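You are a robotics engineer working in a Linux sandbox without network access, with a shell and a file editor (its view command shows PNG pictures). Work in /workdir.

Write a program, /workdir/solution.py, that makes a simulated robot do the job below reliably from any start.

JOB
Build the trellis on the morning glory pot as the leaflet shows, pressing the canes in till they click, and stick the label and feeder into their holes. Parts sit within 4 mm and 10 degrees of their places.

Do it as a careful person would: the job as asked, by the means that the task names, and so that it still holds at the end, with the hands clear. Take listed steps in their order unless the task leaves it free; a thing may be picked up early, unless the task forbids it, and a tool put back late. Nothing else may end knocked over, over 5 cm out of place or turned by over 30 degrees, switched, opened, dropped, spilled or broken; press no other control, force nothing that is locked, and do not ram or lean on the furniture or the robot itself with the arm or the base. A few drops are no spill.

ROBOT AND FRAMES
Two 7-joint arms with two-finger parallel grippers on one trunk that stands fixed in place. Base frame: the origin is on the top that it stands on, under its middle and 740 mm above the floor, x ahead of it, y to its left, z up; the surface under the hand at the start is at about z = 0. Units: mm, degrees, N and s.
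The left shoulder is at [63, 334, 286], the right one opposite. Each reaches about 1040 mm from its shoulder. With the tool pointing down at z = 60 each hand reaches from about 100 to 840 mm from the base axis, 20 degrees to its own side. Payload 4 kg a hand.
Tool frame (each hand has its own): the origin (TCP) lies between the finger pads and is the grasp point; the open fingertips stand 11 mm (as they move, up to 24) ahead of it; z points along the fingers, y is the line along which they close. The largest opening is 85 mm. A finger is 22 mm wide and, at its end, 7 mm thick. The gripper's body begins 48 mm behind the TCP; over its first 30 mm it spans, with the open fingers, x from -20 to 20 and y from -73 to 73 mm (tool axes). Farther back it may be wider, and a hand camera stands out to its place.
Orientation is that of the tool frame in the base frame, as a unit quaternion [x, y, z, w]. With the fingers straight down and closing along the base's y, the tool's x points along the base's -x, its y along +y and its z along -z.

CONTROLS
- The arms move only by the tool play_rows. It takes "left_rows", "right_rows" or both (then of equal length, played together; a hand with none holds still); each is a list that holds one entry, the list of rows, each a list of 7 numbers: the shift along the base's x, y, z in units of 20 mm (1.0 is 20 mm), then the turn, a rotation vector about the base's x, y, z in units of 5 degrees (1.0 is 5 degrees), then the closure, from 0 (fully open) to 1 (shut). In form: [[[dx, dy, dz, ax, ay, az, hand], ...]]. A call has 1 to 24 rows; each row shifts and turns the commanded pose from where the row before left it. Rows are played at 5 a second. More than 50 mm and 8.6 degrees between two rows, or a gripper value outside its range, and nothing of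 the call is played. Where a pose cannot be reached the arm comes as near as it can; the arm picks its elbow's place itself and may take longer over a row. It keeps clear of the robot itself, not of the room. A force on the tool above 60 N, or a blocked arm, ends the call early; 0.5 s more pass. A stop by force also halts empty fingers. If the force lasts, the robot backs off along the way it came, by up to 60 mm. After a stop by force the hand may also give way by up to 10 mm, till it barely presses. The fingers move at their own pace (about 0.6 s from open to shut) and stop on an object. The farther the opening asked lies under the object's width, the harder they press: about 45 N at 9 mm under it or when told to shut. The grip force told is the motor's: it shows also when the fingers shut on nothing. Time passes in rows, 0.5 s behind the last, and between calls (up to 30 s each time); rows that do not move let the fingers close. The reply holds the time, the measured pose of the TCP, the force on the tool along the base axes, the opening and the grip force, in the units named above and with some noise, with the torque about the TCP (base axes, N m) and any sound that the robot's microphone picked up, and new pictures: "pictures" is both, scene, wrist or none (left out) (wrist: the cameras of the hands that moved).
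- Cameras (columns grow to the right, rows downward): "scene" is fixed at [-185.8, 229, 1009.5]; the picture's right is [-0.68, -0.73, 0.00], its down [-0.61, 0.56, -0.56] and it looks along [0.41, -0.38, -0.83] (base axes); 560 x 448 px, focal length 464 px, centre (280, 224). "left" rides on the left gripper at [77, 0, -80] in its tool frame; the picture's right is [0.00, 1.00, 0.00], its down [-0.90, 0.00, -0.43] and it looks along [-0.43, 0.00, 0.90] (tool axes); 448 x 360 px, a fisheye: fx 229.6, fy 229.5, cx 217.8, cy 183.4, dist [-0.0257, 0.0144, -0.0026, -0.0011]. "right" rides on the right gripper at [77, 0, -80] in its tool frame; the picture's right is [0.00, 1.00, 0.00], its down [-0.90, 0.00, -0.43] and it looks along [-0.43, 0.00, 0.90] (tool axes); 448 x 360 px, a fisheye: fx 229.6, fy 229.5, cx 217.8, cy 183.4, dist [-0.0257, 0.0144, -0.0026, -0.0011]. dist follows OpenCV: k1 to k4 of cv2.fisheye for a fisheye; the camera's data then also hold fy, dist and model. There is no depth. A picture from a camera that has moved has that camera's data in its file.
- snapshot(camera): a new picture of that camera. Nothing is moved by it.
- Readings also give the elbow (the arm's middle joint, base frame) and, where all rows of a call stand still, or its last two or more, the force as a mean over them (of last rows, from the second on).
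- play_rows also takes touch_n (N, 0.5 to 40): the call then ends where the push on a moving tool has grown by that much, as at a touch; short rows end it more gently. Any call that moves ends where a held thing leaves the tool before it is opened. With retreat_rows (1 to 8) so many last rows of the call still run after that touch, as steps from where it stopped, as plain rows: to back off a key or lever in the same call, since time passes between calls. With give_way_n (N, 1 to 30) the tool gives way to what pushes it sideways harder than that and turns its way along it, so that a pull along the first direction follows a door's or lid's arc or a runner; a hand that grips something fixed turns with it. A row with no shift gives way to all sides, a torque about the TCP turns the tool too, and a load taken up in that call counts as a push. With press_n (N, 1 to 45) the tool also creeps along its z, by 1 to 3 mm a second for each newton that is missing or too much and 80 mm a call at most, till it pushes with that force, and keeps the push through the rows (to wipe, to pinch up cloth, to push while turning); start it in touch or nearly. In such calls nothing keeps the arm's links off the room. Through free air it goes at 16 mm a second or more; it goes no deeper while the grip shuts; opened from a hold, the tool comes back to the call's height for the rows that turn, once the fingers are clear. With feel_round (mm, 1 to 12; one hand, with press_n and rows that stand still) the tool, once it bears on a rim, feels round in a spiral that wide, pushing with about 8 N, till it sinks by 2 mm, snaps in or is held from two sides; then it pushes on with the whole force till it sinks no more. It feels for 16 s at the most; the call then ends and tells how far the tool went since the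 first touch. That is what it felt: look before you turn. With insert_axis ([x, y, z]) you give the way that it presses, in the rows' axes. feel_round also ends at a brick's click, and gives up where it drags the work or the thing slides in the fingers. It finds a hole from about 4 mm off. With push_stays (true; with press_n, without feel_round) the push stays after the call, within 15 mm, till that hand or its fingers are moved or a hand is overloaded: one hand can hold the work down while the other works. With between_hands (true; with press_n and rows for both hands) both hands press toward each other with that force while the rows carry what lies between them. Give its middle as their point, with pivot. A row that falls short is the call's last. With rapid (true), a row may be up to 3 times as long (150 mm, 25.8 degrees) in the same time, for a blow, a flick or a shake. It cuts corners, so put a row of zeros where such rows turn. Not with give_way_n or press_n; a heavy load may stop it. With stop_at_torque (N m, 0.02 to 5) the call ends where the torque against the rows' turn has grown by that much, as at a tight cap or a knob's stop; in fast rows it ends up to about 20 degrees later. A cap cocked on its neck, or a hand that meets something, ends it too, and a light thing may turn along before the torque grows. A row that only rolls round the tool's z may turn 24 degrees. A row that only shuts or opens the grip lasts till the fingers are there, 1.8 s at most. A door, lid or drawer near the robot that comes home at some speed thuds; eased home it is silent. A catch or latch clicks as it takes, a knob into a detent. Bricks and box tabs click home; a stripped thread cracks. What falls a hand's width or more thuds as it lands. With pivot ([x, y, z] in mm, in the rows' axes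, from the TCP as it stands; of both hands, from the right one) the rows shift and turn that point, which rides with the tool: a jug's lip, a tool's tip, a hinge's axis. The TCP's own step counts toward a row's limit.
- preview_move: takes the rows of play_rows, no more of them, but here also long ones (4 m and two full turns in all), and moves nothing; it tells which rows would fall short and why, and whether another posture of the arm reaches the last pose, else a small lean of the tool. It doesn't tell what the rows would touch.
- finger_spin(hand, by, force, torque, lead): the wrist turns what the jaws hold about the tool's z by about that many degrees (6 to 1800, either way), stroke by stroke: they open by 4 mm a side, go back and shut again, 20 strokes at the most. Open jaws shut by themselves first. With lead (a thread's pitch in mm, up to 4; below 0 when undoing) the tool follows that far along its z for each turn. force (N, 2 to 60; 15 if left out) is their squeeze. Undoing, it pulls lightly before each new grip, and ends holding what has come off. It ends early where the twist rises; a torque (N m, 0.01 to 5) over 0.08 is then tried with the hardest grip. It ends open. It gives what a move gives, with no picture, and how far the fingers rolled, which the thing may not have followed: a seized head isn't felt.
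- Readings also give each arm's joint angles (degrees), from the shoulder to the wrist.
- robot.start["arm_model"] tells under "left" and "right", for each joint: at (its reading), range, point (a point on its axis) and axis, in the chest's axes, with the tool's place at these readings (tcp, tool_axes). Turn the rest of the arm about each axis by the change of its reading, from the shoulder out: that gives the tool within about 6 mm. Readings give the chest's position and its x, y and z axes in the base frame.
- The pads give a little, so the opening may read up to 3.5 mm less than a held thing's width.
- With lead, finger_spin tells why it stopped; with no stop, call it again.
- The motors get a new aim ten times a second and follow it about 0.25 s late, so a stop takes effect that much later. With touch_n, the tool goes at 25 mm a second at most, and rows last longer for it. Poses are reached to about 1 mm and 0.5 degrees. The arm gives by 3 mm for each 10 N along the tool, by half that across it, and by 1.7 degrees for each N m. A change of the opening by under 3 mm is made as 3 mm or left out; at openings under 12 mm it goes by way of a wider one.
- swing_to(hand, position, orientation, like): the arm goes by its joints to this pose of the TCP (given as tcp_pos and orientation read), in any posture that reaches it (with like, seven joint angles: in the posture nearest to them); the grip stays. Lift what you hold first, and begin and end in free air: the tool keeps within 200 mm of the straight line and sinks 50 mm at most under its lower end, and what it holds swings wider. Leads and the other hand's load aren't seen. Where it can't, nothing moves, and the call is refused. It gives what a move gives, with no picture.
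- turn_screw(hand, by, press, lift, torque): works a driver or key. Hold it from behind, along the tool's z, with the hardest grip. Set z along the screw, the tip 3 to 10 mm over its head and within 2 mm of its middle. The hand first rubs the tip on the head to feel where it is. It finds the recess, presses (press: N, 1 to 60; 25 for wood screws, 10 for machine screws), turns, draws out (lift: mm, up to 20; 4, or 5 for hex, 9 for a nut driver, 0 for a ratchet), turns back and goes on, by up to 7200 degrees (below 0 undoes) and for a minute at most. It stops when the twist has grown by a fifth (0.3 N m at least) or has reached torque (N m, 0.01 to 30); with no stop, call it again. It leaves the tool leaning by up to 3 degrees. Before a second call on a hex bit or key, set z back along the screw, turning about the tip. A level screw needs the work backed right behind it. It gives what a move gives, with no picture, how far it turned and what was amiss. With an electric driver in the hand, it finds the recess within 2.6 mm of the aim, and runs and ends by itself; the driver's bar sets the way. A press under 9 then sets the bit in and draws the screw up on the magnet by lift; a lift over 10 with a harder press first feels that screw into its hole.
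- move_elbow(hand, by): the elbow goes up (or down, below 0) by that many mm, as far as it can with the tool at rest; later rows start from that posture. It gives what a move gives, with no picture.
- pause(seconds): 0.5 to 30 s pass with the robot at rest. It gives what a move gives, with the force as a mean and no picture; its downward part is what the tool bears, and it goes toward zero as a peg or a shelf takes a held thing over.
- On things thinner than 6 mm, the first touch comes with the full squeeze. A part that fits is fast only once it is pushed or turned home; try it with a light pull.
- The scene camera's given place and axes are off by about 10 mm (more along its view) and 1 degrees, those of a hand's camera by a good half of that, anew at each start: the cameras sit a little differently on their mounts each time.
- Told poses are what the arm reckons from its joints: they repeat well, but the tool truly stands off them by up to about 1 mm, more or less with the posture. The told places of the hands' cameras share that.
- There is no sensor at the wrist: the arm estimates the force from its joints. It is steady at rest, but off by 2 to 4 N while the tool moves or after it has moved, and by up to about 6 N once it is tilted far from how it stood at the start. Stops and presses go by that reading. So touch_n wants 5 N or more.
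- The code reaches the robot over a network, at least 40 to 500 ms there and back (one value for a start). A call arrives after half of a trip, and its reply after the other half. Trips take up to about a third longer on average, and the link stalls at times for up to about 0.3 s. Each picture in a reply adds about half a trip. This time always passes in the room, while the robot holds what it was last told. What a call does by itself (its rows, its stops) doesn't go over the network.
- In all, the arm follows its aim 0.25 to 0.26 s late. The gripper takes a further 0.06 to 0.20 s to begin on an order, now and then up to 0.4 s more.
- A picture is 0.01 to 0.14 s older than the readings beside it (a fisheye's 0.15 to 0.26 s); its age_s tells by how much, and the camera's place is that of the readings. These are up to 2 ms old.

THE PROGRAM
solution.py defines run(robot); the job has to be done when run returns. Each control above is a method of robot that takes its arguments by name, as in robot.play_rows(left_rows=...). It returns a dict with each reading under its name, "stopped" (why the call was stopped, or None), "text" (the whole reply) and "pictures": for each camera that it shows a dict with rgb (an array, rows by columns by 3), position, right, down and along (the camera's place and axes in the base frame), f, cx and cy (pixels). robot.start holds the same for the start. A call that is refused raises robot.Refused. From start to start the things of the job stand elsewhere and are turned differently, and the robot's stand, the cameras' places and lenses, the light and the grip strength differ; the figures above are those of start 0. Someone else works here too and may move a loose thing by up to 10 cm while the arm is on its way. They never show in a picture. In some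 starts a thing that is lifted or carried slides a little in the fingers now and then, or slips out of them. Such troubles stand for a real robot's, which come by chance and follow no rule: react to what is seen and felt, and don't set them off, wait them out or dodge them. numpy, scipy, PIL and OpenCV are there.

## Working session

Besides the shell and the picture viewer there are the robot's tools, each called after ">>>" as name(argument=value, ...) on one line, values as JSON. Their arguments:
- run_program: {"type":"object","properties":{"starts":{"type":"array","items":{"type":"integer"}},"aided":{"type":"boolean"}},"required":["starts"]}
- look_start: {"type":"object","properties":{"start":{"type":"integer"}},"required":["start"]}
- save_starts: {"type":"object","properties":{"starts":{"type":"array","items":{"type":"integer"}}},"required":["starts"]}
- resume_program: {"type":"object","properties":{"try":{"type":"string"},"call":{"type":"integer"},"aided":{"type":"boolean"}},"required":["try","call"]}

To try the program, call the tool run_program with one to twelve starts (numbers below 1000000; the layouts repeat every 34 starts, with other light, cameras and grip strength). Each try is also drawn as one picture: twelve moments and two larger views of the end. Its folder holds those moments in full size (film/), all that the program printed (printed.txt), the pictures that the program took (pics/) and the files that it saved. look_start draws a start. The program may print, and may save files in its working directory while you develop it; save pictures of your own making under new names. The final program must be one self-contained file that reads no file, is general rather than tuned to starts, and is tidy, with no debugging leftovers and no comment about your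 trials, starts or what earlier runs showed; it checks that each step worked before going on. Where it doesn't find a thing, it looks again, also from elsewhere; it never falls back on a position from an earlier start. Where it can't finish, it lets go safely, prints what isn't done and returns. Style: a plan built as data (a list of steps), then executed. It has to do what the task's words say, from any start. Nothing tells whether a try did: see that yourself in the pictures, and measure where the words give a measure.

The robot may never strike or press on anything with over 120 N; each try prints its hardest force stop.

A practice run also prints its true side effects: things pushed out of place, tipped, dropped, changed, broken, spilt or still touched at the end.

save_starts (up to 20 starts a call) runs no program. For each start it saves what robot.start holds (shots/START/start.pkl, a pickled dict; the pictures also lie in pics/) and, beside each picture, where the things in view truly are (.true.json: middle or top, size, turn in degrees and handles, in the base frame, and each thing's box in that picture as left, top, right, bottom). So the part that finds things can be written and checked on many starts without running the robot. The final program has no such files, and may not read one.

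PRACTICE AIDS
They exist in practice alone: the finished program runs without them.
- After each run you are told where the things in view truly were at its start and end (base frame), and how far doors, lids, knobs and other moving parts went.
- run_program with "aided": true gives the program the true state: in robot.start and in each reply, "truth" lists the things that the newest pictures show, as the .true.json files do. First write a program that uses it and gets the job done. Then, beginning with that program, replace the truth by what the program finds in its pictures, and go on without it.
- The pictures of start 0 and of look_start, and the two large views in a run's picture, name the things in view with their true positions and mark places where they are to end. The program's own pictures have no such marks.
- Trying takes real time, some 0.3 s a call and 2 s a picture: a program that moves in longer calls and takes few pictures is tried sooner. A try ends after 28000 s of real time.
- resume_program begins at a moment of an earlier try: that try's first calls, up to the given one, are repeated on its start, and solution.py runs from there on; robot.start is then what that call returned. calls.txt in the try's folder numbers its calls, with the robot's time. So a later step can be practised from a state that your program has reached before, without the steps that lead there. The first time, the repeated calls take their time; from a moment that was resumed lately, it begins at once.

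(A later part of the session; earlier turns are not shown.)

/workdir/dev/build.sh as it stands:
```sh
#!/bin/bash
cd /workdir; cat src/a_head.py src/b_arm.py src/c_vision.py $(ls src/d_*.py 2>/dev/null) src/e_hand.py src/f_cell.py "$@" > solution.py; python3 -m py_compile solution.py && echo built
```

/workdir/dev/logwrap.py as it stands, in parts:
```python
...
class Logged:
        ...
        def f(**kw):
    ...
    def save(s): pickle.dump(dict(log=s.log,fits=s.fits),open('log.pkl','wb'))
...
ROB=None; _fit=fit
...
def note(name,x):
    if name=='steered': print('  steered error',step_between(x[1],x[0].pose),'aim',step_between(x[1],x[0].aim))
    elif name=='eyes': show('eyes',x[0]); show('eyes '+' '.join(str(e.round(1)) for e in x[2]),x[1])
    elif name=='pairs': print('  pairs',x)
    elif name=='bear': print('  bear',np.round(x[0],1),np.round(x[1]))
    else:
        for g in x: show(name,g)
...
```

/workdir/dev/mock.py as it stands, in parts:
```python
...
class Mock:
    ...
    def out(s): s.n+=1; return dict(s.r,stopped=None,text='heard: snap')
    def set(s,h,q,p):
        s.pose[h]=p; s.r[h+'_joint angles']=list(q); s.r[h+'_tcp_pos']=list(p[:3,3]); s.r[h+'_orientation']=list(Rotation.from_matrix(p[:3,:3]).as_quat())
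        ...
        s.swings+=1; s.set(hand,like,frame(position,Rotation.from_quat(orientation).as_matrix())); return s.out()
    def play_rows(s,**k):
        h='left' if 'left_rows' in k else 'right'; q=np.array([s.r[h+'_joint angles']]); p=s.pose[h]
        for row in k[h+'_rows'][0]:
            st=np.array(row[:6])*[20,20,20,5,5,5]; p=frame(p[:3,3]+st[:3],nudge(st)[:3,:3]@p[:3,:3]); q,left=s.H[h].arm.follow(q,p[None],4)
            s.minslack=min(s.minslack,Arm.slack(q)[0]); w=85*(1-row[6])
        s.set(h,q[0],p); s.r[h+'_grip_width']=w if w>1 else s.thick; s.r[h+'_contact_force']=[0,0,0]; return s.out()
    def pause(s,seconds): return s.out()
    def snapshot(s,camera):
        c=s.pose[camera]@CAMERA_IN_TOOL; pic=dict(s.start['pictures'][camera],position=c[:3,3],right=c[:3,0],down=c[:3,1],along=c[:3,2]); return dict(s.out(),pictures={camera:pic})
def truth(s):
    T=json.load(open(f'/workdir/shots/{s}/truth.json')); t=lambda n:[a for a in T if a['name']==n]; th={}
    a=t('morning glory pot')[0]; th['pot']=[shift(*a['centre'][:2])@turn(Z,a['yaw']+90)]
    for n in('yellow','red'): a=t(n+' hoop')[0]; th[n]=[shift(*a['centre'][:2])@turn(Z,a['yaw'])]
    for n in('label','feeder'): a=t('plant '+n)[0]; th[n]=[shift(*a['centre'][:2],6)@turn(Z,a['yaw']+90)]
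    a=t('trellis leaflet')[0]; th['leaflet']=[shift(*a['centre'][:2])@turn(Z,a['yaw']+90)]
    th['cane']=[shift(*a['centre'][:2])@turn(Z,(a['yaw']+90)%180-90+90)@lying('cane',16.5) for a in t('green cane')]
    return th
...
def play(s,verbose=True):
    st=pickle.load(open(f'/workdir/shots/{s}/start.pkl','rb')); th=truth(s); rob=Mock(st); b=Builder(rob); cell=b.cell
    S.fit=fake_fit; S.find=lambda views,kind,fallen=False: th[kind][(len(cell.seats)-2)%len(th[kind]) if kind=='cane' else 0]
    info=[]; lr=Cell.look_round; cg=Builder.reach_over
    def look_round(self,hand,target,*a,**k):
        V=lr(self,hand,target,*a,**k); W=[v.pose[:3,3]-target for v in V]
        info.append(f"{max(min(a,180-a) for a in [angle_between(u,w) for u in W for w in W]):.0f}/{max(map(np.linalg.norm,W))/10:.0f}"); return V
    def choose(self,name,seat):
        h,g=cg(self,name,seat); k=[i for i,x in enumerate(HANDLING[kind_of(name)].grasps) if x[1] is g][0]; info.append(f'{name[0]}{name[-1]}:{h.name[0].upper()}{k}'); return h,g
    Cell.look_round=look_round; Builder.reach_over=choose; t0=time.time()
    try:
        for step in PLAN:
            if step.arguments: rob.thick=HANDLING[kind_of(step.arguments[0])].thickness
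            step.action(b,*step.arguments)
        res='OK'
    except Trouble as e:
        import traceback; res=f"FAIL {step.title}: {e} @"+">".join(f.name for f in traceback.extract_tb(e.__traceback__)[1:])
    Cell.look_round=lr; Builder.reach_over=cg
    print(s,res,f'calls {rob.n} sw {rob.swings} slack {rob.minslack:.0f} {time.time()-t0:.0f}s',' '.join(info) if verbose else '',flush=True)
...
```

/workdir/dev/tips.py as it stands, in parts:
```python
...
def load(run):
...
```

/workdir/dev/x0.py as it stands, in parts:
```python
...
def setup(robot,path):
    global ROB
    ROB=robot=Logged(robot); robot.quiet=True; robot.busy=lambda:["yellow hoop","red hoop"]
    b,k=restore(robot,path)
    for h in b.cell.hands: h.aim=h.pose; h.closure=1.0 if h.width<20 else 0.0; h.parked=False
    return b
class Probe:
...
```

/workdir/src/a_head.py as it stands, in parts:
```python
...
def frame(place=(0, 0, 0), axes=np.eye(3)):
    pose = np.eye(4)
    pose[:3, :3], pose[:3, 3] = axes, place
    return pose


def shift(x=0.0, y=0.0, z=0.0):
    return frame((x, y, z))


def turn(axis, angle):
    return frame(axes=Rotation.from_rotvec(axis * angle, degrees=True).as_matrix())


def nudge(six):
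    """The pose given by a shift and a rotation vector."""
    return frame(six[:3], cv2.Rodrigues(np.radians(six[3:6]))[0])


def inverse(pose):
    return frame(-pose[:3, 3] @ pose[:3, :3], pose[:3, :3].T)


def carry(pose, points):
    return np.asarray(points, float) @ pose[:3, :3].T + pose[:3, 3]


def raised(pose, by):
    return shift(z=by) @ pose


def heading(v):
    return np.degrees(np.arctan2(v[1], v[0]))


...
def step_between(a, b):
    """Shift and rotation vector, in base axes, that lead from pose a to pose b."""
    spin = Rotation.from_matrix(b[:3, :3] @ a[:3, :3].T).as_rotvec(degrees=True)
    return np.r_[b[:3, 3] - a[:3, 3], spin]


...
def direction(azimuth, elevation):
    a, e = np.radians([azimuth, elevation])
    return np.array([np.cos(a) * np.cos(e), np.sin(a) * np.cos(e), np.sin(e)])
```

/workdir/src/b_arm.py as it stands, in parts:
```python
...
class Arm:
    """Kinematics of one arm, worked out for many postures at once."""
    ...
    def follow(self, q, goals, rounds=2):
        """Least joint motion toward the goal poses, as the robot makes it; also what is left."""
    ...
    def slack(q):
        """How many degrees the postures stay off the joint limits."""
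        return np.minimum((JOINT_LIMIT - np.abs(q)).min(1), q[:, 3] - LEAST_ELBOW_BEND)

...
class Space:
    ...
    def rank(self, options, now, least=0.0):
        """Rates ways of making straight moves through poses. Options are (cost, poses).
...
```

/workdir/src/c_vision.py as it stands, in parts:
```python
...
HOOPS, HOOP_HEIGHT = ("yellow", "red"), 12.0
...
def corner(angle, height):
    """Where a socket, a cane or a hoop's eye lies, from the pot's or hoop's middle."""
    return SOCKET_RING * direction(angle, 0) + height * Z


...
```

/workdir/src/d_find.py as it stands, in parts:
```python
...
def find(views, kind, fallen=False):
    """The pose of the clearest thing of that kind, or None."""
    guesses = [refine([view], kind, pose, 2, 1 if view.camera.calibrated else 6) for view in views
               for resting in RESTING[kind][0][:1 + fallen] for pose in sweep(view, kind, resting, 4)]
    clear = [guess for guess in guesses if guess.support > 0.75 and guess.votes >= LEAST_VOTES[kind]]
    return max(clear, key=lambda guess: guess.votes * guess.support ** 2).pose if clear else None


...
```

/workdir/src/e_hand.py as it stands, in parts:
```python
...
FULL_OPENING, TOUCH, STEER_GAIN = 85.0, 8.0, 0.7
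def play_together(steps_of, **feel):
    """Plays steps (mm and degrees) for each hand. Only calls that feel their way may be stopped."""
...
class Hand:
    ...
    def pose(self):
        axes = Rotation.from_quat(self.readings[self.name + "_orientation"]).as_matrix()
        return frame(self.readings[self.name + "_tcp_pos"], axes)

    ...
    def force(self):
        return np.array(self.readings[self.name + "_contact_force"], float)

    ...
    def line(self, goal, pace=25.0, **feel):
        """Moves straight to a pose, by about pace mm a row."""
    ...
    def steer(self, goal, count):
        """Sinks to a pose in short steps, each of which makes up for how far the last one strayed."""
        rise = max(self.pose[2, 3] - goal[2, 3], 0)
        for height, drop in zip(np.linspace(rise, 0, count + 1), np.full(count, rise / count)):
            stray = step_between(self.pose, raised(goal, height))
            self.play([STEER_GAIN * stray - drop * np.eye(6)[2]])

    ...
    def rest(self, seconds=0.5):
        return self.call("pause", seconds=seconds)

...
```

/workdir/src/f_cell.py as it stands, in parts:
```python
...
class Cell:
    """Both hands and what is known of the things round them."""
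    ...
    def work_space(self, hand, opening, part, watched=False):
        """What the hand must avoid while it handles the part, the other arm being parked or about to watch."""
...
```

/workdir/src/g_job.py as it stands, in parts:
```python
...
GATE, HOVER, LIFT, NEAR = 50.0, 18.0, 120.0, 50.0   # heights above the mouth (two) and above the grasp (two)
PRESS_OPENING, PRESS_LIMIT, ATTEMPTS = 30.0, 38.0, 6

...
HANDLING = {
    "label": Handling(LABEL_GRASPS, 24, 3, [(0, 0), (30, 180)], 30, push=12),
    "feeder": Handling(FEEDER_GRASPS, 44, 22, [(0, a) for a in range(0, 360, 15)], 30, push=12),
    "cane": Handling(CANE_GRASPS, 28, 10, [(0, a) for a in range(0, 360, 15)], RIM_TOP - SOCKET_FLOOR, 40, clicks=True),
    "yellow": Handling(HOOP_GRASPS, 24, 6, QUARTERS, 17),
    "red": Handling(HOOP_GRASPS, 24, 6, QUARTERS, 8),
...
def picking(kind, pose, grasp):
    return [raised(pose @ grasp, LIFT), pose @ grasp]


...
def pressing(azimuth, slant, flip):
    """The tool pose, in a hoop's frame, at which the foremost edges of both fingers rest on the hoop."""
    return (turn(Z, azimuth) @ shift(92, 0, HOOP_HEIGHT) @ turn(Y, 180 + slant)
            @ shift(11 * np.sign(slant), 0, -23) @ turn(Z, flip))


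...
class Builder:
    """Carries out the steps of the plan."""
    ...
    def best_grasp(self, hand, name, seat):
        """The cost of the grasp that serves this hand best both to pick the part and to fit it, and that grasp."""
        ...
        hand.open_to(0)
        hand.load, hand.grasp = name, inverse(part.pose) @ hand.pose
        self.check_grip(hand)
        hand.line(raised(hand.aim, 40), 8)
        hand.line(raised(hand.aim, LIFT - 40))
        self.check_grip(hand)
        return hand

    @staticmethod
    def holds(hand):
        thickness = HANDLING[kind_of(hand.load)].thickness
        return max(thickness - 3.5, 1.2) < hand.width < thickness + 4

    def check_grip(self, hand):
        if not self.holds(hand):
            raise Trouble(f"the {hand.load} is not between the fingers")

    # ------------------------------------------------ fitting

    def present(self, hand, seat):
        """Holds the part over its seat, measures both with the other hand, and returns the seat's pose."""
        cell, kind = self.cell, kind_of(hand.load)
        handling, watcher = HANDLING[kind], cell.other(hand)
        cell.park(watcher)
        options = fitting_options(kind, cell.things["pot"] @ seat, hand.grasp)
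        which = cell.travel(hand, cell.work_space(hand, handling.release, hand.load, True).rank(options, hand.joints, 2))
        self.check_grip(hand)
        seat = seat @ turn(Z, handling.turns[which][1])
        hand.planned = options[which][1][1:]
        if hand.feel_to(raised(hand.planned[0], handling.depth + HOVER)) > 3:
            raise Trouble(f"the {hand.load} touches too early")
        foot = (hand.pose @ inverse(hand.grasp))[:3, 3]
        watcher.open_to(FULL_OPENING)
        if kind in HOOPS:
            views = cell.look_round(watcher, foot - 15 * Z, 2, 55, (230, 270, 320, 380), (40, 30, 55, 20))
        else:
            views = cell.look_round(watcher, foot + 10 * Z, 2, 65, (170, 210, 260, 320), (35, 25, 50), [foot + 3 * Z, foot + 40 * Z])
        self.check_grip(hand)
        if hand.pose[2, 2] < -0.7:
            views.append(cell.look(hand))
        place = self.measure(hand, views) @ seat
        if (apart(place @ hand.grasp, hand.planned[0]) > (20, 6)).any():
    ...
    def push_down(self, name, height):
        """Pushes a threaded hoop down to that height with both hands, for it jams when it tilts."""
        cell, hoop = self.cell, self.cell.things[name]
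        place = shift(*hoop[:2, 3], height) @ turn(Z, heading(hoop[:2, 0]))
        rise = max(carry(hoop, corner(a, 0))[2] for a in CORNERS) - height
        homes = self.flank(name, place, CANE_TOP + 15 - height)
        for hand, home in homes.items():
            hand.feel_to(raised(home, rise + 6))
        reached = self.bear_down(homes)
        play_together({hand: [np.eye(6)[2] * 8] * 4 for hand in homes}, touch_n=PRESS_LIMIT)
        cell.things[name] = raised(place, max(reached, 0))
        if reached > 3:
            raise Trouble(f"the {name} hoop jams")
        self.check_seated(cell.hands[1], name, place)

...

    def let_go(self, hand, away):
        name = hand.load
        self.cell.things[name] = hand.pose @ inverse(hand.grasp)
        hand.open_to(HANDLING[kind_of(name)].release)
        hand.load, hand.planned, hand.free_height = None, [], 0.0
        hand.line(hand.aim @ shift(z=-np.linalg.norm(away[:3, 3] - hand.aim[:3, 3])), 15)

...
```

>>> resume_program(try="012_start9", call=454, aided=true)

```text
start 9: the program ran to its end; ended at 995 s after 62 calls; force stops 0; side effects: mg low is still touched; picture: runs/031_start9/film.png
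truly, at the start (base frame, mm): yellow hoop middle [146.0, -654.0, 6.0], turned -46.0 degrees; red hoop middle [584.0, -800.0, 6.0], turned 26.0 degrees; plant label middle [483.0, -557.0, 51.0], turned -77.0 degrees; plant feeder middle [497.0, -617.0, 62.0], turned -77.0 degrees; green cane middle [151.0, -176.0, 17.0], turned -172.0 degrees; green cane middle [193.0, -171.0, 17.0], turned 8.0 degrees; green cane middle [237.0, -165.0, 17.0], turned 8.0 degrees; green cane middle [280.0, -159.0, 17.0], turned 8.0 degrees; morning glory pot middle [405.0, -410.0, 106.0], turned -90.0 degrees; label block middle [490.0, -586.0, 18.0], turned -77.0 degrees; trellis leaflet middle [600.0, -79.0, 133.0], turned -85.0 degrees
truly, at the end (base frame, mm): yellow hoop middle [405.0, -411.0, 317.0], turned -90.0 degrees; red hoop middle [584.0, -800.0, 6.0], turned 26.0 degrees; plant label middle [364.0, -390.0, 115.0], turned -91.0 degrees; plant feeder middle [380.0, -448.0, 126.0], turned -7.0 degrees; green cane middle [339.0, -344.0, 223.0], turned -104.0 degrees; green cane middle [471.0, -477.0, 223.0], turned 71.0 degrees; green cane middle [339.0, -477.0, 223.0], turned 73.0 degrees; green cane middle [472.0, -344.0, 223.0], turned -60.0 degrees; morning glory pot middle [405.0, -410.0, 106.0], turned -90.0 degrees; label block middle [490.0, -586.0, 18.0], turned -77.0 degrees; trellis leaflet middle [600.0, -79.0, 133.0], turned -85.0 degrees; cane rest middle [215.0, -170.0, 8.0], turned -82.0 degrees
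start F [-2.9 -0.4  1. ] hoop [ 405.  -410.   342.3] -0.69 tips [ 404.9 -410.3] -0.24 eyes [ 0.4 -0.6  1.6] [0.8 0.8 2.2] [ 0.8 -0.3  3. ] [-0.9  0.2  2.5] ct [0, 0, 0, 0] ([405.0, -410.0, 106.0], -90.0, 0)
off F [-1.2 -1.3 -0.4] hoop [ 406.  -409.4  342.7] 0.25 tips [ 404.8 -410.2] -0.21 eyes [0.3 1.2 2.6] [0.6 0.2 2.4] [ 2.6 -0.4  2.7] [1.3 1.7 3. ] ct [0, 0, 0, 0] ([405.0, -410.0, 106.0], -90.0, 0)
free F [ 1.   0.2 -0.4] hoop [ 406.1 -409.6  340.1] 0.27 tips [ 404.8 -410.2] -0.18 eyes [ 0.5  0.5 -0.2] [ 0.7  0.2 -1.8] [2.4 0.3 0.3] [1.3 1.7 1.9] ct [0, 0, 0, 0] ([405.0, -410.0, 106.0], -90.0, 0)
  pairs [(14, [45, 0]), (27, [30, 0]), (29, [45, 0])]
down [[-0.5, 0.3, 2.6], [-0.2, 0.2, 3.0]] [[-0.0, 0.0, -0.0], [-0.0, -0.0, -0.0]]
down [[0.4, -0.7, 1.3], [0.1, 0.1, 2.1]] [[1.0, -0.0, -1.0], [1.0, -0.0, 1.0]]
down [[0.4, 1.0, 0.3], [0.5, -0.2, 2.0]] [[0.0, -2.0, -2.0], [0.0, -0.0, 4.0]]
down [[-0.1, -0.3, 0.2], [-0.5, -0.6, -0.3]] [[-0.0, -1.0, -1.0], [-0.0, -1.0, 4.0]]
down [[-0.2, -0.2, -0.7], [0.1, -0.4, -0.4]] [[-1.0, -0.0, 0.0], [0.0, -1.0, 7.0]]
down [[-0.6, -0.6, -0.6], [-0.2, -0.3, -0.6]] [[-2.0, 0.0, 1.0], [1.0, -0.0, 8.0]]
down [[-0.7, -0.3, -0.9], [0.7, -0.2, -0.7]] [[-2.0, -0.0, 2.0], [1.0, -1.0, 10.0]]
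down [[0.1, -0.6, -4.5], [-0.5, 0.3, -5.9]] [[-2.0, -1.0, 2.0], [0.0, -2.0, 5.0]]
touch F [-1.4 -1.2  5. ] hoop [ 405.2 -409.7  334.7] -0.07 tips [ 404.5 -410.2] -0.21 eyes [ 1.1 -0.4 -4.8] [ 0.9 -0.8 -3.9] [ 1.4 -0.5 -5.8] [ 0.5  1.6 -6.7] ct [0, 0, 0, 0] ([405.0, -410.0, 106.0], -90.0, 0)
circle 1.5 [[0.6, -0.3, -4.5], [-1.2, 0.3, -6.3]] [[-1.0, 0.0, 2.0], [-0.0, -1.0, 5.0]]
    F [-1.7 -1.1  4.9] hoop [ 405.  -409.4  334.7] -0.14 tips [ 404.6 -410.1] -0.4 eyes [ 0.5 -0.2 -4.7] [ 0.5 -0.7 -3.9] [ 1.2  0.1 -5.9] [ 0.4  1.4 -6.7] ct [0, 0, 0, 0] ([405.0, -410.0, 106.0], -90.0, 0)
  bear [15.4 13.7] [0. 0.]
  bear [7.7 7.2] [-4. -6.]
  bear [5.3 6. ] [-4. -5.]
  bear [4.8 4.3] [-1. -2.]
  bear [4.8 2.9] [ 2. -0.]
  bear [3.1 2. ] [2. 0.]
  bear [2.1 1.2] [3. 0.]
  bear [1.6 0. ] [6. 3.]
  bear [ 1.6 -0.7] [7. 5.]
  bear [ 1.3 -1.2] [11.  4.]
  bear [ 0.8 -1.7] [14.  6.]
  bear [-3.9 -4. ] [12.  5.]
  bear [-5.9 -6.3] [12.  5.]
-6.060278792971303
end F [-1.3  0.6  9.9] hoop [ 405.4 -409.6  317.6] -0.48 tips [ 404.3 -410.4] -0.31 eyes [  1.7  -0.5 -25. ] [  1.4  -0.1 -17.1] [  0.9   0.2 -19.7] [  0.6   1.  -27.7] ct [0, 0, 0, 0] ([405.0, -410.0, 106.0], -90.0, 0)
```

```bash
cd /workdir && python3 - <<'EOF'
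p='src/g_job.py'; s=open(p).read()
s=s.replace("PRESS_OPENING, PRESS_LIMIT, ATTEMPTS = 30.0, 38.0, 6","PRESS_OPENING, ATTEMPTS = 60.0, 6\nPRESS_ROUNDS = ((0, 24), (1.5, 24), (2.5, 32), (3.5, 40))   # circle that eases a stuck hoop, force on each hand")
s=s.replace("shift(92, 0, HOOP_HEIGHT)","shift(88, 0, HOOP_HEIGHT)").replace("0, -23) @ turn(Z, flip)","0, -20) @ turn(Z, flip)")
s=s.replace('''        reached = self.bear_down(homes)
        play_together({hand: [np.eye(6)[2] * 8] * 4 for hand in homes}, touch_n=PRESS_LIMIT)
''','''        cell.hands[0].rest()
        unloaded = np.array([hand.force[2] for hand in homes])
        for radius, limit in PRESS_ROUNDS:
            if radius:
                self.ease(homes, place, radius)
            reached = self.bear_down(homes, unloaded, limit)
            if reached < 3:
                break
        play_together({hand: [np.eye(6)[2] * 10] * 4 for hand in homes}, touch_n=30)
''')
old=s[s.index("    @staticmethod\n    def bear_down"):s.index("    def let_go(")]
new='''    @staticmethod
    def bear_down(homes, unloaded, limit):
        """Sinks both hands at one level until they bear firmly at their homes or are stuck; returns how high they are."""
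        level = np.inf
        for _ in range(90):
            before, level = level, np.mean([hand.pose[2, 3] - home[2, 3] for hand, home in homes.items()])
            pushes = [hand.force[2] for hand in homes] - unloaded
            note("bear", ([hand.pose[2, 3] - home[2, 3] for hand, home in homes.items()], pushes))
            if pushes.max() > limit or (level < 1 and before - level < 0.7 and pushes.min() > 10) or level < -6:
                break
            drop = 8 if level > 10 and before - level > 1.5 else 3
            play_together({hand: [STEER_GAIN * step_between(hand.pose, raised(home, level - drop)) / 2] * 2
                           for hand, home in homes.items()})
        return level

    @staticmethod
    def ease(hands, place, radius):
        """Takes nearly all load off a hoop and moves it round in circles, with a little twist."""
        play_together({hand: [step_between(hand.aim, raised(hand.pose, -2.5))] for hand in hands})
        phases = np.linspace(0, 720, 24)
        sizes = radius * np.minimum(np.minimum(phases, phases[::-1]) / 90, 1)
        moves = [place @ frame(size * direction(phase, 0)) @ turn(Z, 0.3 * size * np.sin(np.radians(1.5 * phase))) @ inverse(place)
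                 for phase, size in zip(phases, sizes)]
        play_together({hand: [step_between(a @ hand.aim, b @ hand.aim) for a, b in zip(moves, moves[1:])] for hand in hands})

'''
s=s.replace(old,new)
open(p,'w').write(s)
EOF
cat > dev/x1.py <<'EOF'
def run(robot):
    b=setup(robot,'/workdir/runs/012_start9/state7.pkl'); L,R=b.cell.hands; c=b.cell
    P=Probe(b,R,'yellow',b.cell.things['pot'],shift(405.3,-409.8,348)@turn(Z,-0.7))
    P('start'); R.load='yellow'; R.grasp=P.grasp
    def level(z=0): return shift(*P.pot[:2,3],340+z)@turn(Z,heading(P.pot[:2,0]))
    def Q(tag): P.grasp=None; return P(tag)
    R.line(raised(R.aim,3)); R.steer(shift(2.2,0.8)@level(3)@R.grasp,3); P('off')
    b.let_go(R,R.aim@shift(z=-70)); Q('free')
    try: b.push_down('yellow',221)
    except Trouble as e: print(e)
    ROB.save()
EOF
dev/build.sh src/g_job.py dev/logwrap.py dev/x0.py dev/x1.py
cat > dev/show.sh <<'EOF'
#!/bin/sh
cut -c1-${2:-200} /workdir/runs/$1/printed.txt | grep -v "^   #[0-9]* \(snap\|t[0-9.]* [a-z_]* [lr] [^[]*p\[[^]]*\] F\[[^]]*\] w[0-9./-]* $\)" | awk '/^  bear/{gsub(/\. /," ");gsub(/\.\]/,"]");gsub(/ +/," ");printf "%s |",substr($0,6);next}{print}'
EOF
chmod +x dev/show.sh
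```

```text
built
```

>>> resume_program(try="012_start9", call=454, aided=true)

```text
start 9: the program ran to its end; ended at 1005 s after 66 calls; force stops 0; side effects: none; picture: runs/032_start9/film.png
truly, at the start (base frame, mm): yellow hoop middle [146.0, -654.0, 6.0], turned -46.0 degrees; red hoop middle [584.0, -800.0, 6.0], turned 26.0 degrees; plant label middle [483.0, -557.0, 51.0], turned -77.0 degrees; plant feeder middle [497.0, -617.0, 62.0], turned -77.0 degrees; green cane middle [151.0, -176.0, 17.0], turned -172.0 degrees; green cane middle [193.0, -171.0, 17.0], turned 8.0 degrees; green cane middle [237.0, -165.0, 17.0], turned 8.0 degrees; green cane middle [280.0, -159.0, 17.0], turned 8.0 degrees; morning glory pot middle [405.0, -410.0, 106.0], turned -90.0 degrees; label block middle [490.0, -586.0, 18.0], turned -77.0 degrees; trellis leaflet middle [600.0, -79.0, 133.0], turned -85.0 degrees
truly, at the end (base frame, mm): yellow hoop middle [405.0, -410.0, 226.0], turned -90.0 degrees; red hoop middle [584.0, -800.0, 6.0], turned 26.0 degrees; plant label middle [364.0, -391.0, 115.0], turned -91.0 degrees; plant feeder middle [380.0, -448.0, 126.0], turned -7.0 degrees; green cane middle [339.0, -344.0, 223.0], turned -105.0 degrees; green cane middle [472.0, -477.0, 223.0], turned 72.0 degrees; green cane middle [339.0, -477.0, 223.0], turned 73.0 degrees; green cane middle [472.0, -344.0, 223.0], turned -60.0 degrees; morning glory pot middle [405.0, -410.0, 106.0], turned -90.0 degrees; label block middle [490.0, -586.0, 18.0], turned -77.0 degrees; trellis leaflet middle [600.0, -79.0, 133.0], turned -85.0 degrees; cane rest middle [215.0, -170.0, 8.0], turned -82.0 degrees
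start F [-2.9 -0.4  1. ] hoop [ 405.  -410.   342.3] -0.71 tips [ 404.8 -410.2] -0.25 eyes [ 0.4 -0.7  1.6] [0.8 0.8 2.2] [ 0.9 -0.3  3. ] [-0.8  0.2  2.5] ct [0, 0, 0, 0] ([405.0, -410.0, 106.0], -90.0, 0)
off F [-1.4 -0.3 -1.4] hoop [ 406.7 -409.5  342.7] -0.22 tips [ 404.8 -410.2] -0.27 eyes [1.6 0.4 2.7] [2.  0.4 2.3] [2.9 0.3 2.7] [1.6 1.1 3. ] ct [0, 0, 0, 0] ([405.0, -410.0, 106.0], -90.0, 0)
free F [ 1.   0.2 -0.4] hoop [ 406.6 -409.6  339.7] -0.26 tips [ 404.7 -410.3] -0.23 eyes [ 1.7  0.3 -0.2] [ 1.9  0.8 -0.2] [ 2.2  1.3 -0.5] [ 1.4  1.3 -0.5] ct [0, 0, 0, 0] ([405.0, -410.0, 106.0], -90.0, 0)
  pairs [(22, [45, 0]), (43, [45, 30])]
  bear [128.5 128.4] [0. 0.]
  bear [122.9 122.1] [ 0. -3.]
  bear [118.9 119.5] [3. 1.]
  bear [118.8 119.3] [ 7. 12.]
  bear [118.8 119.2] [10. 16.]
  bear [118.8 119.2] [11. 20.]
  bear [118.8 119.2] [13. 24.]
  bear [117.  117.1] [ 2. -2.]
  bear [115.5 114.5] [6. 4.]
  bear [104.4 106. ] [ 0. -2.]
  bear [105.2 102.6] [6. 3.]
  bear [103.5 101. ] [6. 3.]
  bear [100.4  98.2] [9. 6.]
  bear [100.   95.7] [14. 10.]
  bear [95.8 94.3] [15.  9.]
  bear [90.2 89.1] [15.  9.]
  bear [84.8 84.5] [17.  9.]
  bear [79.3 78.6] [15.  8.]
  bear [73.2 73.1] [14.  8.]
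  bear [67.5 67.6] [16.  8.]
  bear [61.9 61.7] [17.  8.]
  bear [55.8 56. ] [18.  9.]
  bear [50.7 51. ] [17. 10.]
  bear [45.3 44.9] [17.  9.]
  bear [38.6 39.3] [16. 10.]
  bear [34.1 33.8] [16.  8.]
  bear [28.3 27.7] [18.  8.]
  bear [22.2 22.6] [18.  8.]
  bear [17.1 17.3] [19.  8.]
  bear [11.7 11.7] [18. 11.]
  bear [5.1 5.2] [16.  7.]
  bear [2.9 3.1] [16.  8.]
  bear [-0.4  0.1] [15.  6.]
  bear [-1.2 -0.6] [17.  9.]
  bear [-1.3 -0.8] [19. 13.]
  fit0 seated yellow sup 0.64 v57 moved [-1.12 -1.01 -0.58  0.13 -0.49 -0.45] at [ 405.63 -410.59  226.42] err [ 0.63 -0.59  0.42] yaw -0.6/-90.0 tilt 0.5/0
```

```bash
cd /workdir && export OMP_NUM_THREADS=1 OPENBLAS_NUM_THREADS=1 && python3 - <<'EOF'
p='dev/mock.py'; s=open(p).read()
old=s[s.index("    def play_rows(s,**k):"):s.index("    def pause(")]
new='''    def play_rows(s,**k):
        for h in ('left','right'):
            if h+'_rows' not in k: continue
            q=np.array([s.r[h+'_joint angles']]); p=s.pose[h]
            for row in k[h+'_rows'][0]:
                st=np.array(row[:6])*[20,20,20,5,5,5]; assert np.linalg.norm(st[:3])<50 and np.linalg.norm(st[3:])<8.6,st
                p=frame(p[:3,3]+st[:3],nudge(st)[:3,:3]@p[:3,:3]); q,left=s.H[h].arm.follow(q,p[None],4)
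                s.minslack=min(s.minslack,Arm.slack(q)[0]); w=85*(1-row[6])
            s.set(h,q[0],p); s.r[h+'_grip_width']=w if w>1 else s.thick; s.r[h+'_contact_force']=[0,0,0]
        return s.out()
'''
s=s.replace(old,new)
s=s.replace("    Cell.look_round=look_round;","    S.note=lambda n,x: info.append(f'P{len(x)}{x[:1]}'.replace(' ','')) if n=='pairs' else None\n    Cell.look_round=look_round;")
open(p,'w').write(s)
p='src/g_job.py'; s=open(p).read()
s=s.replace("PRESS_OPENING, ATTEMPTS = 60.0, 6","PRESS_OPENING, ATTEMPTS = 40.0, 6").replace("shift(88, 0, HOOP_HEIGHT)","shift(91, 0, HOOP_HEIGHT)").replace("0, -20) @ turn(Z, flip)","0, -22.5) @ turn(Z, flip)")
open(p,'w').write(s)
EOF
dev/build.sh src/g_job.py; (timeout 570 python3 dev/mock.py 9 3 4 0 2 6 7 13 17 22 29 33 > /tmp/m1.txt 2>&1 & timeout 570 python3 dev/mock.py 1 5 8 10 11 12 14 15 16 18 19 20 > /tmp/m2.txt 2>&1; wait); cat /tmp/m1.txt /tmp/m2.txt | cut -c1-330
```

```text
built
9 OK calls 510 sw 207 slack 0 49s 52/22 85/22 ll:R5 41/21 fr:R79 37/26 c1:R17 48/32 c2:L3 80/26 c3:R15 40/26 c4:L0 81/32 yw:R51 43/27 P2[(24,[45,15])] rd:R15 43/27 P3[(14,[45,0])]
3 OK calls 486 sw 183 slack 1 40s 32/31 85/22 ll:R5 28/21 fr:R2 12/21 c1:R8 19/26 c2:R6 28/26 c3:R12 15/21 c4:R9 40/21 yw:R9 33/27 P1[(29,[75,0])] rd:R49 42/32 P2[(28,[75,0])]
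4 OK calls 485 sw 182 slack 0 40s 32/31 85/22 ll:R12 16/26 fr:R16 12/21 c1:R14 19/26 c2:R2 40/32 c3:R11 15/21 c4:R6 34/17 yw:R3 33/27 P1[(30,[75,0])] rd:R52 33/27 P2[(27,[75,0])]
0 OK calls 521 sw 216 slack 2 58s 84/22 85/31 ll:R1 90/32 fr:R56 64/32 c1:R9 60/26 c2:L6 87/32 c3:R9 48/21 c4:L0 87/32 yw:R21 45/27 P4[(13,[15,15])] rd:R15 45/27 P5[(9,[15,0])]
2 OK calls 484 sw 181 slack 11 48s 78/22 85/22 ll:L5 64/32 fr:R63 60/32 c1:R11 60/32 c2:L6 81/32 c3:R9 71/26 c4:L0 80/32 yw:R3 56/27 P4[(10,[15,15])] rd:R21 56/27 P5[(8,[15,0])]
6 OK calls 486 sw 183 slack 11 53s 70/22 85/22 ll:L8 64/32 fr:R63 60/32 c1:R11 60/32 c2:L6 81/26 c3:R9 71/26 c4:L0 80/32 yw:R3 56/27 P4[(10,[15,15])] rd:R39 56/27 P5[(8,[15,0])]
7 OK calls 490 sw 187 slack 6 55s 70/22 85/22 ll:R8 71/32 fr:R63 60/32 c1:R9 71/32 c2:L9 81/32 c3:R9 64/21 c4:L9 80/32 yw:R3 56/27 P4[(10,[15,15])] rd:R21 56/27 P5[(7,[15,0])]
13 OK calls 504 sw 201 slack 3 54s 70/22 85/22 ll:L5 64/32 fr:R56 48/32 c1:L2 48/21 c2:L0 90/32 c3:R9 52/21 c4:L9 80/32 yw:R54 66/38 P3[(21,[15,15])] rd:R51 56/27 P4[(10,[15,0])]
17 OK calls 482 sw 179 slack 5 56s 78/22 85/22 ll:L8 64/32 fr:R63 60/32 c1:R15 60/32 c2:L6 81/26 c3:R9 64/21 c4:L6 80/32 yw:R33 56/27 P4[(10,[15,15])] rd:R39 56/27 P5[(7,[15,0])]
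22 OK calls 499 sw 196 slack 5 64s 70/22 85/22 ll:L8 64/32 fr:R63 48/32 c1:R15 71/32 c2:L6 72/32 c3:R9 52/21 c4:L9 80/32 yw:R69 56/27 P3[(12,[15,15])] rd:R39 56/27 P4[(9,[15,0])]
1 OK calls 480 sw 177 slack 0 55s 90/22 85/22 ll:L8 72/32 fr:L65 55/32 c1:R12 71/21 c2:L11 71/32 c3:R9 60/26 c4:L9 71/32 yw:L66 45/27 P4[(10,[15,15])] rd:R54 45/27 P7[(10,[0,15])]
5 OK calls 483 sw 180 slack 4 55s 85/22 84/22 ll:L8 72/32 fr:R71 60/32 c1:R12 71/26 c2:L11 64/32 c3:R12 64/26 c4:L9 64/32 yw:R57 45/27 P4[(10,[15,15])] rd:R18 43/27 P6[(13,[0,15])]
8 OK calls 471 sw 168 slack 3 52s 85/22 84/22 ll:L8 72/32 fr:R71 60/32 c1:R12 71/26 c2:L6 64/32 c3:R12 71/21 c4:L6 87/32 yw:R3 45/27 P4[(10,[15,15])] rd:R57 45/27 P6[(8,[0,15])]
10 OK calls 481 sw 178 slack 1 52s 82/22 85/22 ll:L5 55/32 fr:R29 60/32 c1:R12 71/26 c2:L6 64/32 c3:R12 64/26 c4:L6 87/32 yw:R39 45/27 P4[(10,[15,15])] rd:R18 43/27 P6[(13,[0,15])]
11 OK calls 521 sw 217 slack 0 56s 85/22 84/22 ll:L1 45/32 fr:L79 60/26 c1:L2 60/21 c2:L2 67/32 c3:R12 64/32 c4:L9 64/32 yw:L12 45/27 P4[(10,[15,15])] rd:L66 45/27 P6[(9,[0,15])]
12 OK calls 523 sw 220 slack 2 62s 85/22 85/22 ll:L8 64/32 fr:L72 60/26 c1:R12 71/26 c2:L11 64/32 c3:R12 64/32 c4:L9 64/32 yw:L6 45/27 P4[(13,[15,30])] rd:L30 45/27 P6[(11,[0,30])]
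14 OK calls 464 sw 161 slack 5 57s 85/22 84/22 ll:L8 72/32 fr:R71 60/32 c1:R12 71/26 c2:L11 64/32 c3:R9 64/26 c4:L9 64/32 yw:R33 56/27 P4[(11,[15,15])] rd:R3 45/27 P6[(8,[0,15])]
15 FAIL press cane 1 into its socket: no hand can both pick and fit the cane 1 @install>fetch>choose>reach_over calls 130 sw 52 slack 12 24s 85/22 84/22 ll:L8 72/32 fr:R64 60/32
16 OK calls 510 sw 206 slack 2 66s 85/22 85/22 ll:L1 37/26 fr:L72 60/26 c1:R14 71/26 c2:L11 64/32 c3:L11 64/26 c4:L11 64/32 yw:L66 45/27 P4[(13,[15,30])] rd:L48 45/27 P6[(11,[0,30])]
18 OK calls 470 sw 167 slack 0 58s 85/22 84/22 ll:L8 55/32 fr:R57 60/32 c1:L2 64/26 c2:L0 64/32 c3:R12 71/21 c4:L9 64/32 yw:R57 45/27 P4[(10,[15,15])] rd:R39 45/27 P6[(8,[0,15])]
```

```bash
cd /workdir && export OMP_NUM_THREADS=1 OPENBLAS_NUM_THREADS=1; (timeout 570 python3 dev/mock.py 19 20 21 23 24 25 26  > /tmp/m1.txt 2>&1 & timeout 570 python3 dev/mock.py 27 28 30 31 32 29 33 > /tmp/m2.txt 2>&1; wait); cat /tmp/m1.txt /tmp/m2.txt | cut -c1-330; python3 - <<'EOF'
import json
for s in range(34):
    T=json.load(open(f'/workdir/shots/{s}/truth.json')); t=lambda n:[(*map(int,a['centre'][:2]),int(a['yaw'])) for a in T if a['name']==n]
    print(s,'pot',t('morning glory pot')[0],'lf',t('trellis leaflet')[0],'lb',t('plant label')[0],'y',t('yellow hoop')[0],'r',t('red hoop')[0],'c',t('green cane')[0],t('green cane')[-1])
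EOF
```

```text
19 OK calls 479 sw 176 slack 4 56s 85/22 84/22 ll:L1 72/32 fr:R64 60/32 c1:R12 76/21 c2:L12 64/32 c3:L0 60/21 c4:L0 64/32 yw:L12 56/27 P4[(10,[15,15])] rd:R3 45/27 P6[(8,[0,15])]
20 OK calls 480 sw 177 slack 4 54s 85/22 84/22 ll:L8 72/32 fr:R57 60/32 c1:R12 71/26 c2:L12 64/32 c3:R9 64/26 c4:L0 64/32 yw:R21 45/27 P4[(11,[15,15])] rd:R21 45/27 P6[(8,[0,15])]
21 OK calls 478 sw 175 slack 4 54s 85/22 84/22 ll:L8 72/32 fr:R57 60/32 c1:R12 71/26 c2:L11 64/32 c3:R12 71/21 c4:L6 87/32 yw:L30 56/27 P4[(10,[15,15])] rd:R54 43/27 P6[(13,[0,15])]
23 OK calls 473 sw 170 slack 1 55s 82/22 80/22 ll:L8 72/32 fr:R57 60/32 c1:R12 71/26 c2:L6 64/32 c3:R9 71/21 c4:L9 64/32 yw:R45 45/27 P4[(10,[15,15])] rd:R54 43/27 P6[(13,[0,15])]
24 OK calls 494 sw 190 slack 0 58s 84/22 85/22 ll:L8 64/32 fr:L65 64/32 c1:L14 71/26 c2:L11 64/32 c3:L11 48/21 c4:L9 76/32 yw:L12 45/27 P4[(12,[15,15])] rd:R0 56/27 P6[(11,[0,15])]
25 OK calls 481 sw 178 slack 1 54s 84/22 85/22 ll:L8 72/32 fr:R71 64/32 c1:R12 71/21 c2:L11 71/32 c3:R9 60/32 c4:L9 71/32 yw:L12 45/27 P4[(10,[15,15])] rd:R36 45/27 P7[(10,[0,15])]
26 OK calls 472 sw 169 slack 4 53s 85/22 84/22 ll:L8 72/32 fr:R64 60/32 c1:R12 71/26 c2:L11 64/32 c3:R12 64/26 c4:L9 64/32 yw:R3 45/27 P4[(10,[15,15])] rd:R39 45/27 P6[(8,[0,15])]
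27 OK calls 460 sw 157 slack 1 54s 85/22 84/22 ll:L5 72/32 fr:R57 60/32 c1:R12 71/26 c2:L6 71/32 c3:R12 71/21 c4:L0 64/32 yw:R57 45/27 P4[(10,[15,15])] rd:R21 45/27 P6[(8,[0,15])]
28 OK calls 474 sw 171 slack 4 53s 85/22 80/22 ll:L1 72/32 fr:L72 90/32 c1:R14 71/26 c2:L11 64/32 c3:R9 64/26 c4:L9 64/32 yw:R3 45/27 P4[(10,[15,15])] rd:R57 45/27 P6[(8,[0,15])]
30 OK calls 507 sw 204 slack 2 58s 85/22 85/22 ll:L8 64/32 fr:L65 60/26 c1:R12 71/26 c2:L9 64/32 c3:L9 72/32 c4:L9 64/32 yw:R21 55/27 P4[(15,[15,15])] rd:L57 20/27 P6[(9,[0,15])]
31 OK calls 479 sw 176 slack 4 53s 85/22 80/22 ll:L1 72/32 fr:R71 60/32 c1:R12 71/26 c2:L9 64/32 c3:L9 60/21 c4:L9 64/32 yw:L12 56/27 P4[(10,[15,15])] rd:R18 43/27 P6[(13,[0,15])]
32 OK calls 469 sw 166 slack 4 53s 85/22 84/22 ll:L5 72/32 fr:R57 60/32 c1:R14 71/26 c2:L15 71/32 c3:R12 71/21 c4:L9 64/32 yw:R3 45/27 P4[(10,[15,15])] rd:R39 45/27 P6[(8,[0,15])]
29 OK calls 495 sw 192 slack 7 52s 70/22 85/22 ll:L8 64/32 fr:R63 60/32 c1:R9 71/32 c2:L0 81/32 c3:R9 48/26 c4:L6 80/32 yw:R3 56/27 P4[(10,[15,15])] rd:R39 56/27 P5[(7,[15,0])]
33 OK calls 477 sw 174 slack 4 50s 70/22 85/22 ll:L7 64/32 fr:R63 60/32 c1:L0 71/32 c2:L0 81/32 c3:R9 64/21 c4:L9 80/32 yw:R21 56/27 P4[(10,[15,15])] rd:R21 56/27 P5[(7,[15,0])]
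0 pot (305, -210, -90) lf (520, 57, -87) lb (507, -265, -71) y (232, -464, 179) r (478, -571, 86) c (199, 114, 155) (317, 59, -25)
1 pot (355, 90, -90) lf (561, 475, -81) lb (571, 65, -71) y (252, -212, 18) r (527, -224, -148) c (259, 377, 180) (389, 377, 0)
2 pot (405, -210, -90) lf (547, 151, -97) lb (525, -349, -70) y (312, -466, -81) r (550, -610, -9) c (151, 81, 173) (280, 65, -7)
3 pot (405, -610, -90) lf (598, -263, -77) lb (547, -748, -116) y (177, -683, 108) r (562, -1009, 139) c (210, -346, -172) (338, -327, 8)
4 pot (405, -610, -90) lf (572, -278, -75) lb (658, -611, -124) y (170, -741, 122) r (498, -949, -70) c (184, -300, -177) (314, -294, 3)
5 pot (405, 90, -90) lf (568, 474, -83) lb (529, -92, -107) y (314, -155, 2) r (603, -333, -93) c (233, 323, -173) (362, 340, 7)
6 pot (405, -210, -90) lf (573, 109, -93) lb (571, -291, -74) y (349, -501, -89) r (586, -584, -81) c (154, 84, 168) (281, 55, -12)
7 pot (405, -210, -90) lf (560, 172, -96) lb (622, -222, -104) y (343, -454, -71) r (559, -565, -45) c (183, 88, 152) (298, 27, -28)
8 pot (405, 90, -90) lf (553, 435, -90) lb (566, -62, -93) y (279, -160, -67) r (569, -300, 165) c (241, 399, -157) (361, 449, 23)
9 pot (405, -410, -90) lf (600, -79, -85) lb (483, -557, -77) y (146, -654, -46) r (584, -800, 26) c (151, -176, -172) (280, -159, 8)
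10 pot (405, 90, -90) lf (543, 462, -85) lb (440, -116, -71) y (178, -75, -176) r (507, -337, -87) c (245, 379, -166) (371, 411, 14)
11 pot (405, 140, -90) lf (559, 521, -100) lb (624, 103, -128) y (225, -110, -78) r (547, -172, 111) c (240, 392, 176) (370, 383, -4)
12 pot (405, 140, -90) lf (638, 501, -91) lb (581, 50, -107) y (301, -103, -79) r (581, -192, -21) c (234, 399, 179) (364, 397, -1)
13 pot (355, -260, -90) lf (572, 93, -94) lb (436, -397, -84) y (186, -587, -45) r (458, -621, -84) c (140, 72, 167) (267, 44, -13)
14 pot (405, 90, -90) lf (562, 476, -84) lb (579, -8, -117) y (262, -157, -175) r (558, -264, 79) c (242, 365, 170) (371, 343, -10)
15 pot (405, 90, -90) lf (581, 490, -86) lb (603, 56, -93) y (352, -209, 90) r (611, -295, -103) c (174, 375, 174) (303, 361, -6)
16 pot (405, 140, -90) lf (540, 468, -89) lb (560, 145, -89) y (242, -122, 95) r (542, -221, -152) c (202, 403, 177) (332, 397, -3)
17 pot (405, -210, -90) lf (563, 118, -82) lb (611, -301, -76) y (223, -510, 86) r (551, -532, -72) c (155, 86, 168) (283, 59, -12)
18 pot (405, 90, -90) lf (616, 479, -92) lb (591, 44, -89) y (337, -178, 0) r (604, -223, -52) c (304, 456, 160) (426, 412, -20)
19 pot (405, 90, -90) lf (604, 428, -92) lb (528, 39, -88) y (295, -162, -110) r (546, -259, 94) c (261, 345, -156) (380, 399, 24)
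20 pot (405, 90, -90) lf (612, 482, -99) lb (564, 16, -64) y (345, -135, 170) r (605, -288, -26) c (226, 318, -162) (349, 359, 18)
21 pot (405, 90, -90) lf (548, 462, -86) lb (604, 44, -59) y (271, -146, 162) r (552, -231, -166) c (230, 387, -172) (359, 404, 8)
22 pot (355, -260, -90) lf (523, 142, -77) lb (518, -280, -94) y (220, -481, -86) r (473, -552, -66) c (164, 78, 158) (285, 30, -22)
23 pot (405, 90, -90) lf (598, 459, -100) lb (598, -17, -62) y (257, -139, 100) r (543, -290, 141) c (232, 322, -175) (361, 334, 5)
24 pot (355, 140, -90) lf (524, 535, -102) lb (499, 31, -101) y (230, -122, -101) r (464, -206, -1) c (199, 378, -174) (328, 390, 5)
25 pot (355, 90, -90) lf (528, 493, -89) lb (530, 19, -120) y (193, -163, -89) r (489, -223, 174) c (229, 367, -169) (357, 391, 11)
26 pot (405, 90, -90) lf (623, 434, -88) lb (613, 10, -98) y (286, -158, -68) r (562, -309, -113) c (278, 432, -177) (408, 438, 3)
27 pot (405, 90, -90) lf (546, 458, -92) lb (547, 20, -55) y (178, -90, 102) r (591, -290, -14) c (206, 323, -167) (333, 353, 13)
28 pot (405, 90, -90) lf (613, 442, -91) lb (631, 59, -109) y (327, -120, -86) r (593, -306, 160) c (261, 384, 150) (374, 319, -30)
29 pot (405, -210, -90) lf (542, 180, -93) lb (565, -238, -108) y (296, -417, -84) r (591, -559, -121) c (169, 114, 158) (290, 66, -22)
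30 pot (405, 140, -90) lf (595, 477, -91) lb (545, 8, -85) y (268, -90, -160) r (568, -209, 180) c (309, 406, 179) (439, 403, -1)
31 pot (405, 90, -90) lf (630, 286, -92) lb (574, -17, -121) y (206, -129, 10) r (552, -224, -3) c (347, 408, -175) (477, 419, 5)
32 pot (405, 90, -90) lf (609, 320, -89) lb (576, -6, -53) y (327, -181, -87) r (596, -214, -97) c (261, 450, 157) (381, 400, -23)
33 pot (405, -210, -90) lf (612, 135, -92) lb (559, -293, -69) y (327, -501, -177) r (605, -561, 13) c (168, 102, 149) (280, 35, -31)
```

```bash
cd /workdir && export OMP_NUM_THREADS=1 OPENBLAS_NUM_THREADS=1; cat > dev/m7.py <<'EOF'
from mock import *
s=15
st=pickle.load(open(f'/workdir/shots/{s}/start.pkl','rb')); th=truth(s); rob=Mock(st); b=Builder(rob); cell=b.cell
print('found',[ (f[:3,3],f[:3,2]) for f in [find([v],'cane') for v in cell.first_views] if f is not None], cell.walls)
cell.things.update(pot=th['pot'][0],leaflet=th['leaflet'][0],holder=th['label'][0],yellow=th['yellow'][0],red=th['red'][0]); cell.floor=35
for ci in (0,1):
  for flip in (0,1):
    pose=th['cane'][ci]@(shift(z=275)@turn(X,180) if flip else np.eye(4)); cell.things['cane 1']=pose
    print('cane',pose[:3,3],pose[:3,2],'grasp at',carry(pose,196*Z))
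    for h in cell.hands:
        H=HANDLING['cane']; opts=[(c,picking('cane',pose,g)) for c,g in H.grasps]
        rk=cell.work_space(h,H.opening,'cane 1').rank(opts,h.joints); print('  ',h.name,len(rk),sorted({int(w) for _,w,_ in rk}),[round(b.best_grasp(h,'cane 1',frame(corner(a,85)))[0],0) for a in (315,45,225,135)])
EOF
cd dev && python3 m7.py
```

```text
found [(array([315.5, 498.1,  13. ]), array([-0.1, -1. , -0. ])), (array([317.6, 506.3,  21.1]), array([-0.1, -1. , -0. ]))] (np.float64(745.0), np.float64(-480.0))
cane [188.4 511.7  16.5] [-0.1 -1.   0. ] grasp at [167.9 316.8  16.5]
   left 0 [] [inf, inf, inf, inf]
   right 0 [] [inf, inf, inf, inf]
cane [159.6 238.3  16.5] [ 0.1  1.  -0. ] grasp at [180.1 433.2  16.5]
   left 46 [7, 13] [np.float64(58.0), np.float64(59.0), np.float64(84.0), np.float64(64.0)]
   right 21 [4, 16] [np.float64(84.0), np.float64(52.0), np.float64(71.0), np.float64(87.0)]
cane [230.4 506.7  16.5] [-0.1 -1.   0. ] grasp at [209.9 311.8  16.5]
   left 36 [5, 8, 14, 17] [np.float64(65.0), np.float64(67.0), np.float64(89.0), np.float64(70.0)]
   right 56 [2, 8, 11, 14] [np.float64(42.0), np.float64(33.0), np.float64(42.0), np.float64(70.0)]
cane [201.6 233.3  16.5] [ 0.1  1.  -0. ] grasp at [222.1 428.2  16.5]
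   left 95 [1, 6, 7, 10, 12, 13] [np.float64(53.0), np.float64(54.0), np.float64(79.0), np.float64(55.0)]
   right 31 [4, 16] [np.float64(84.0), np.float64(52.0), np.float64(71.0), np.float64(87.0)]
```

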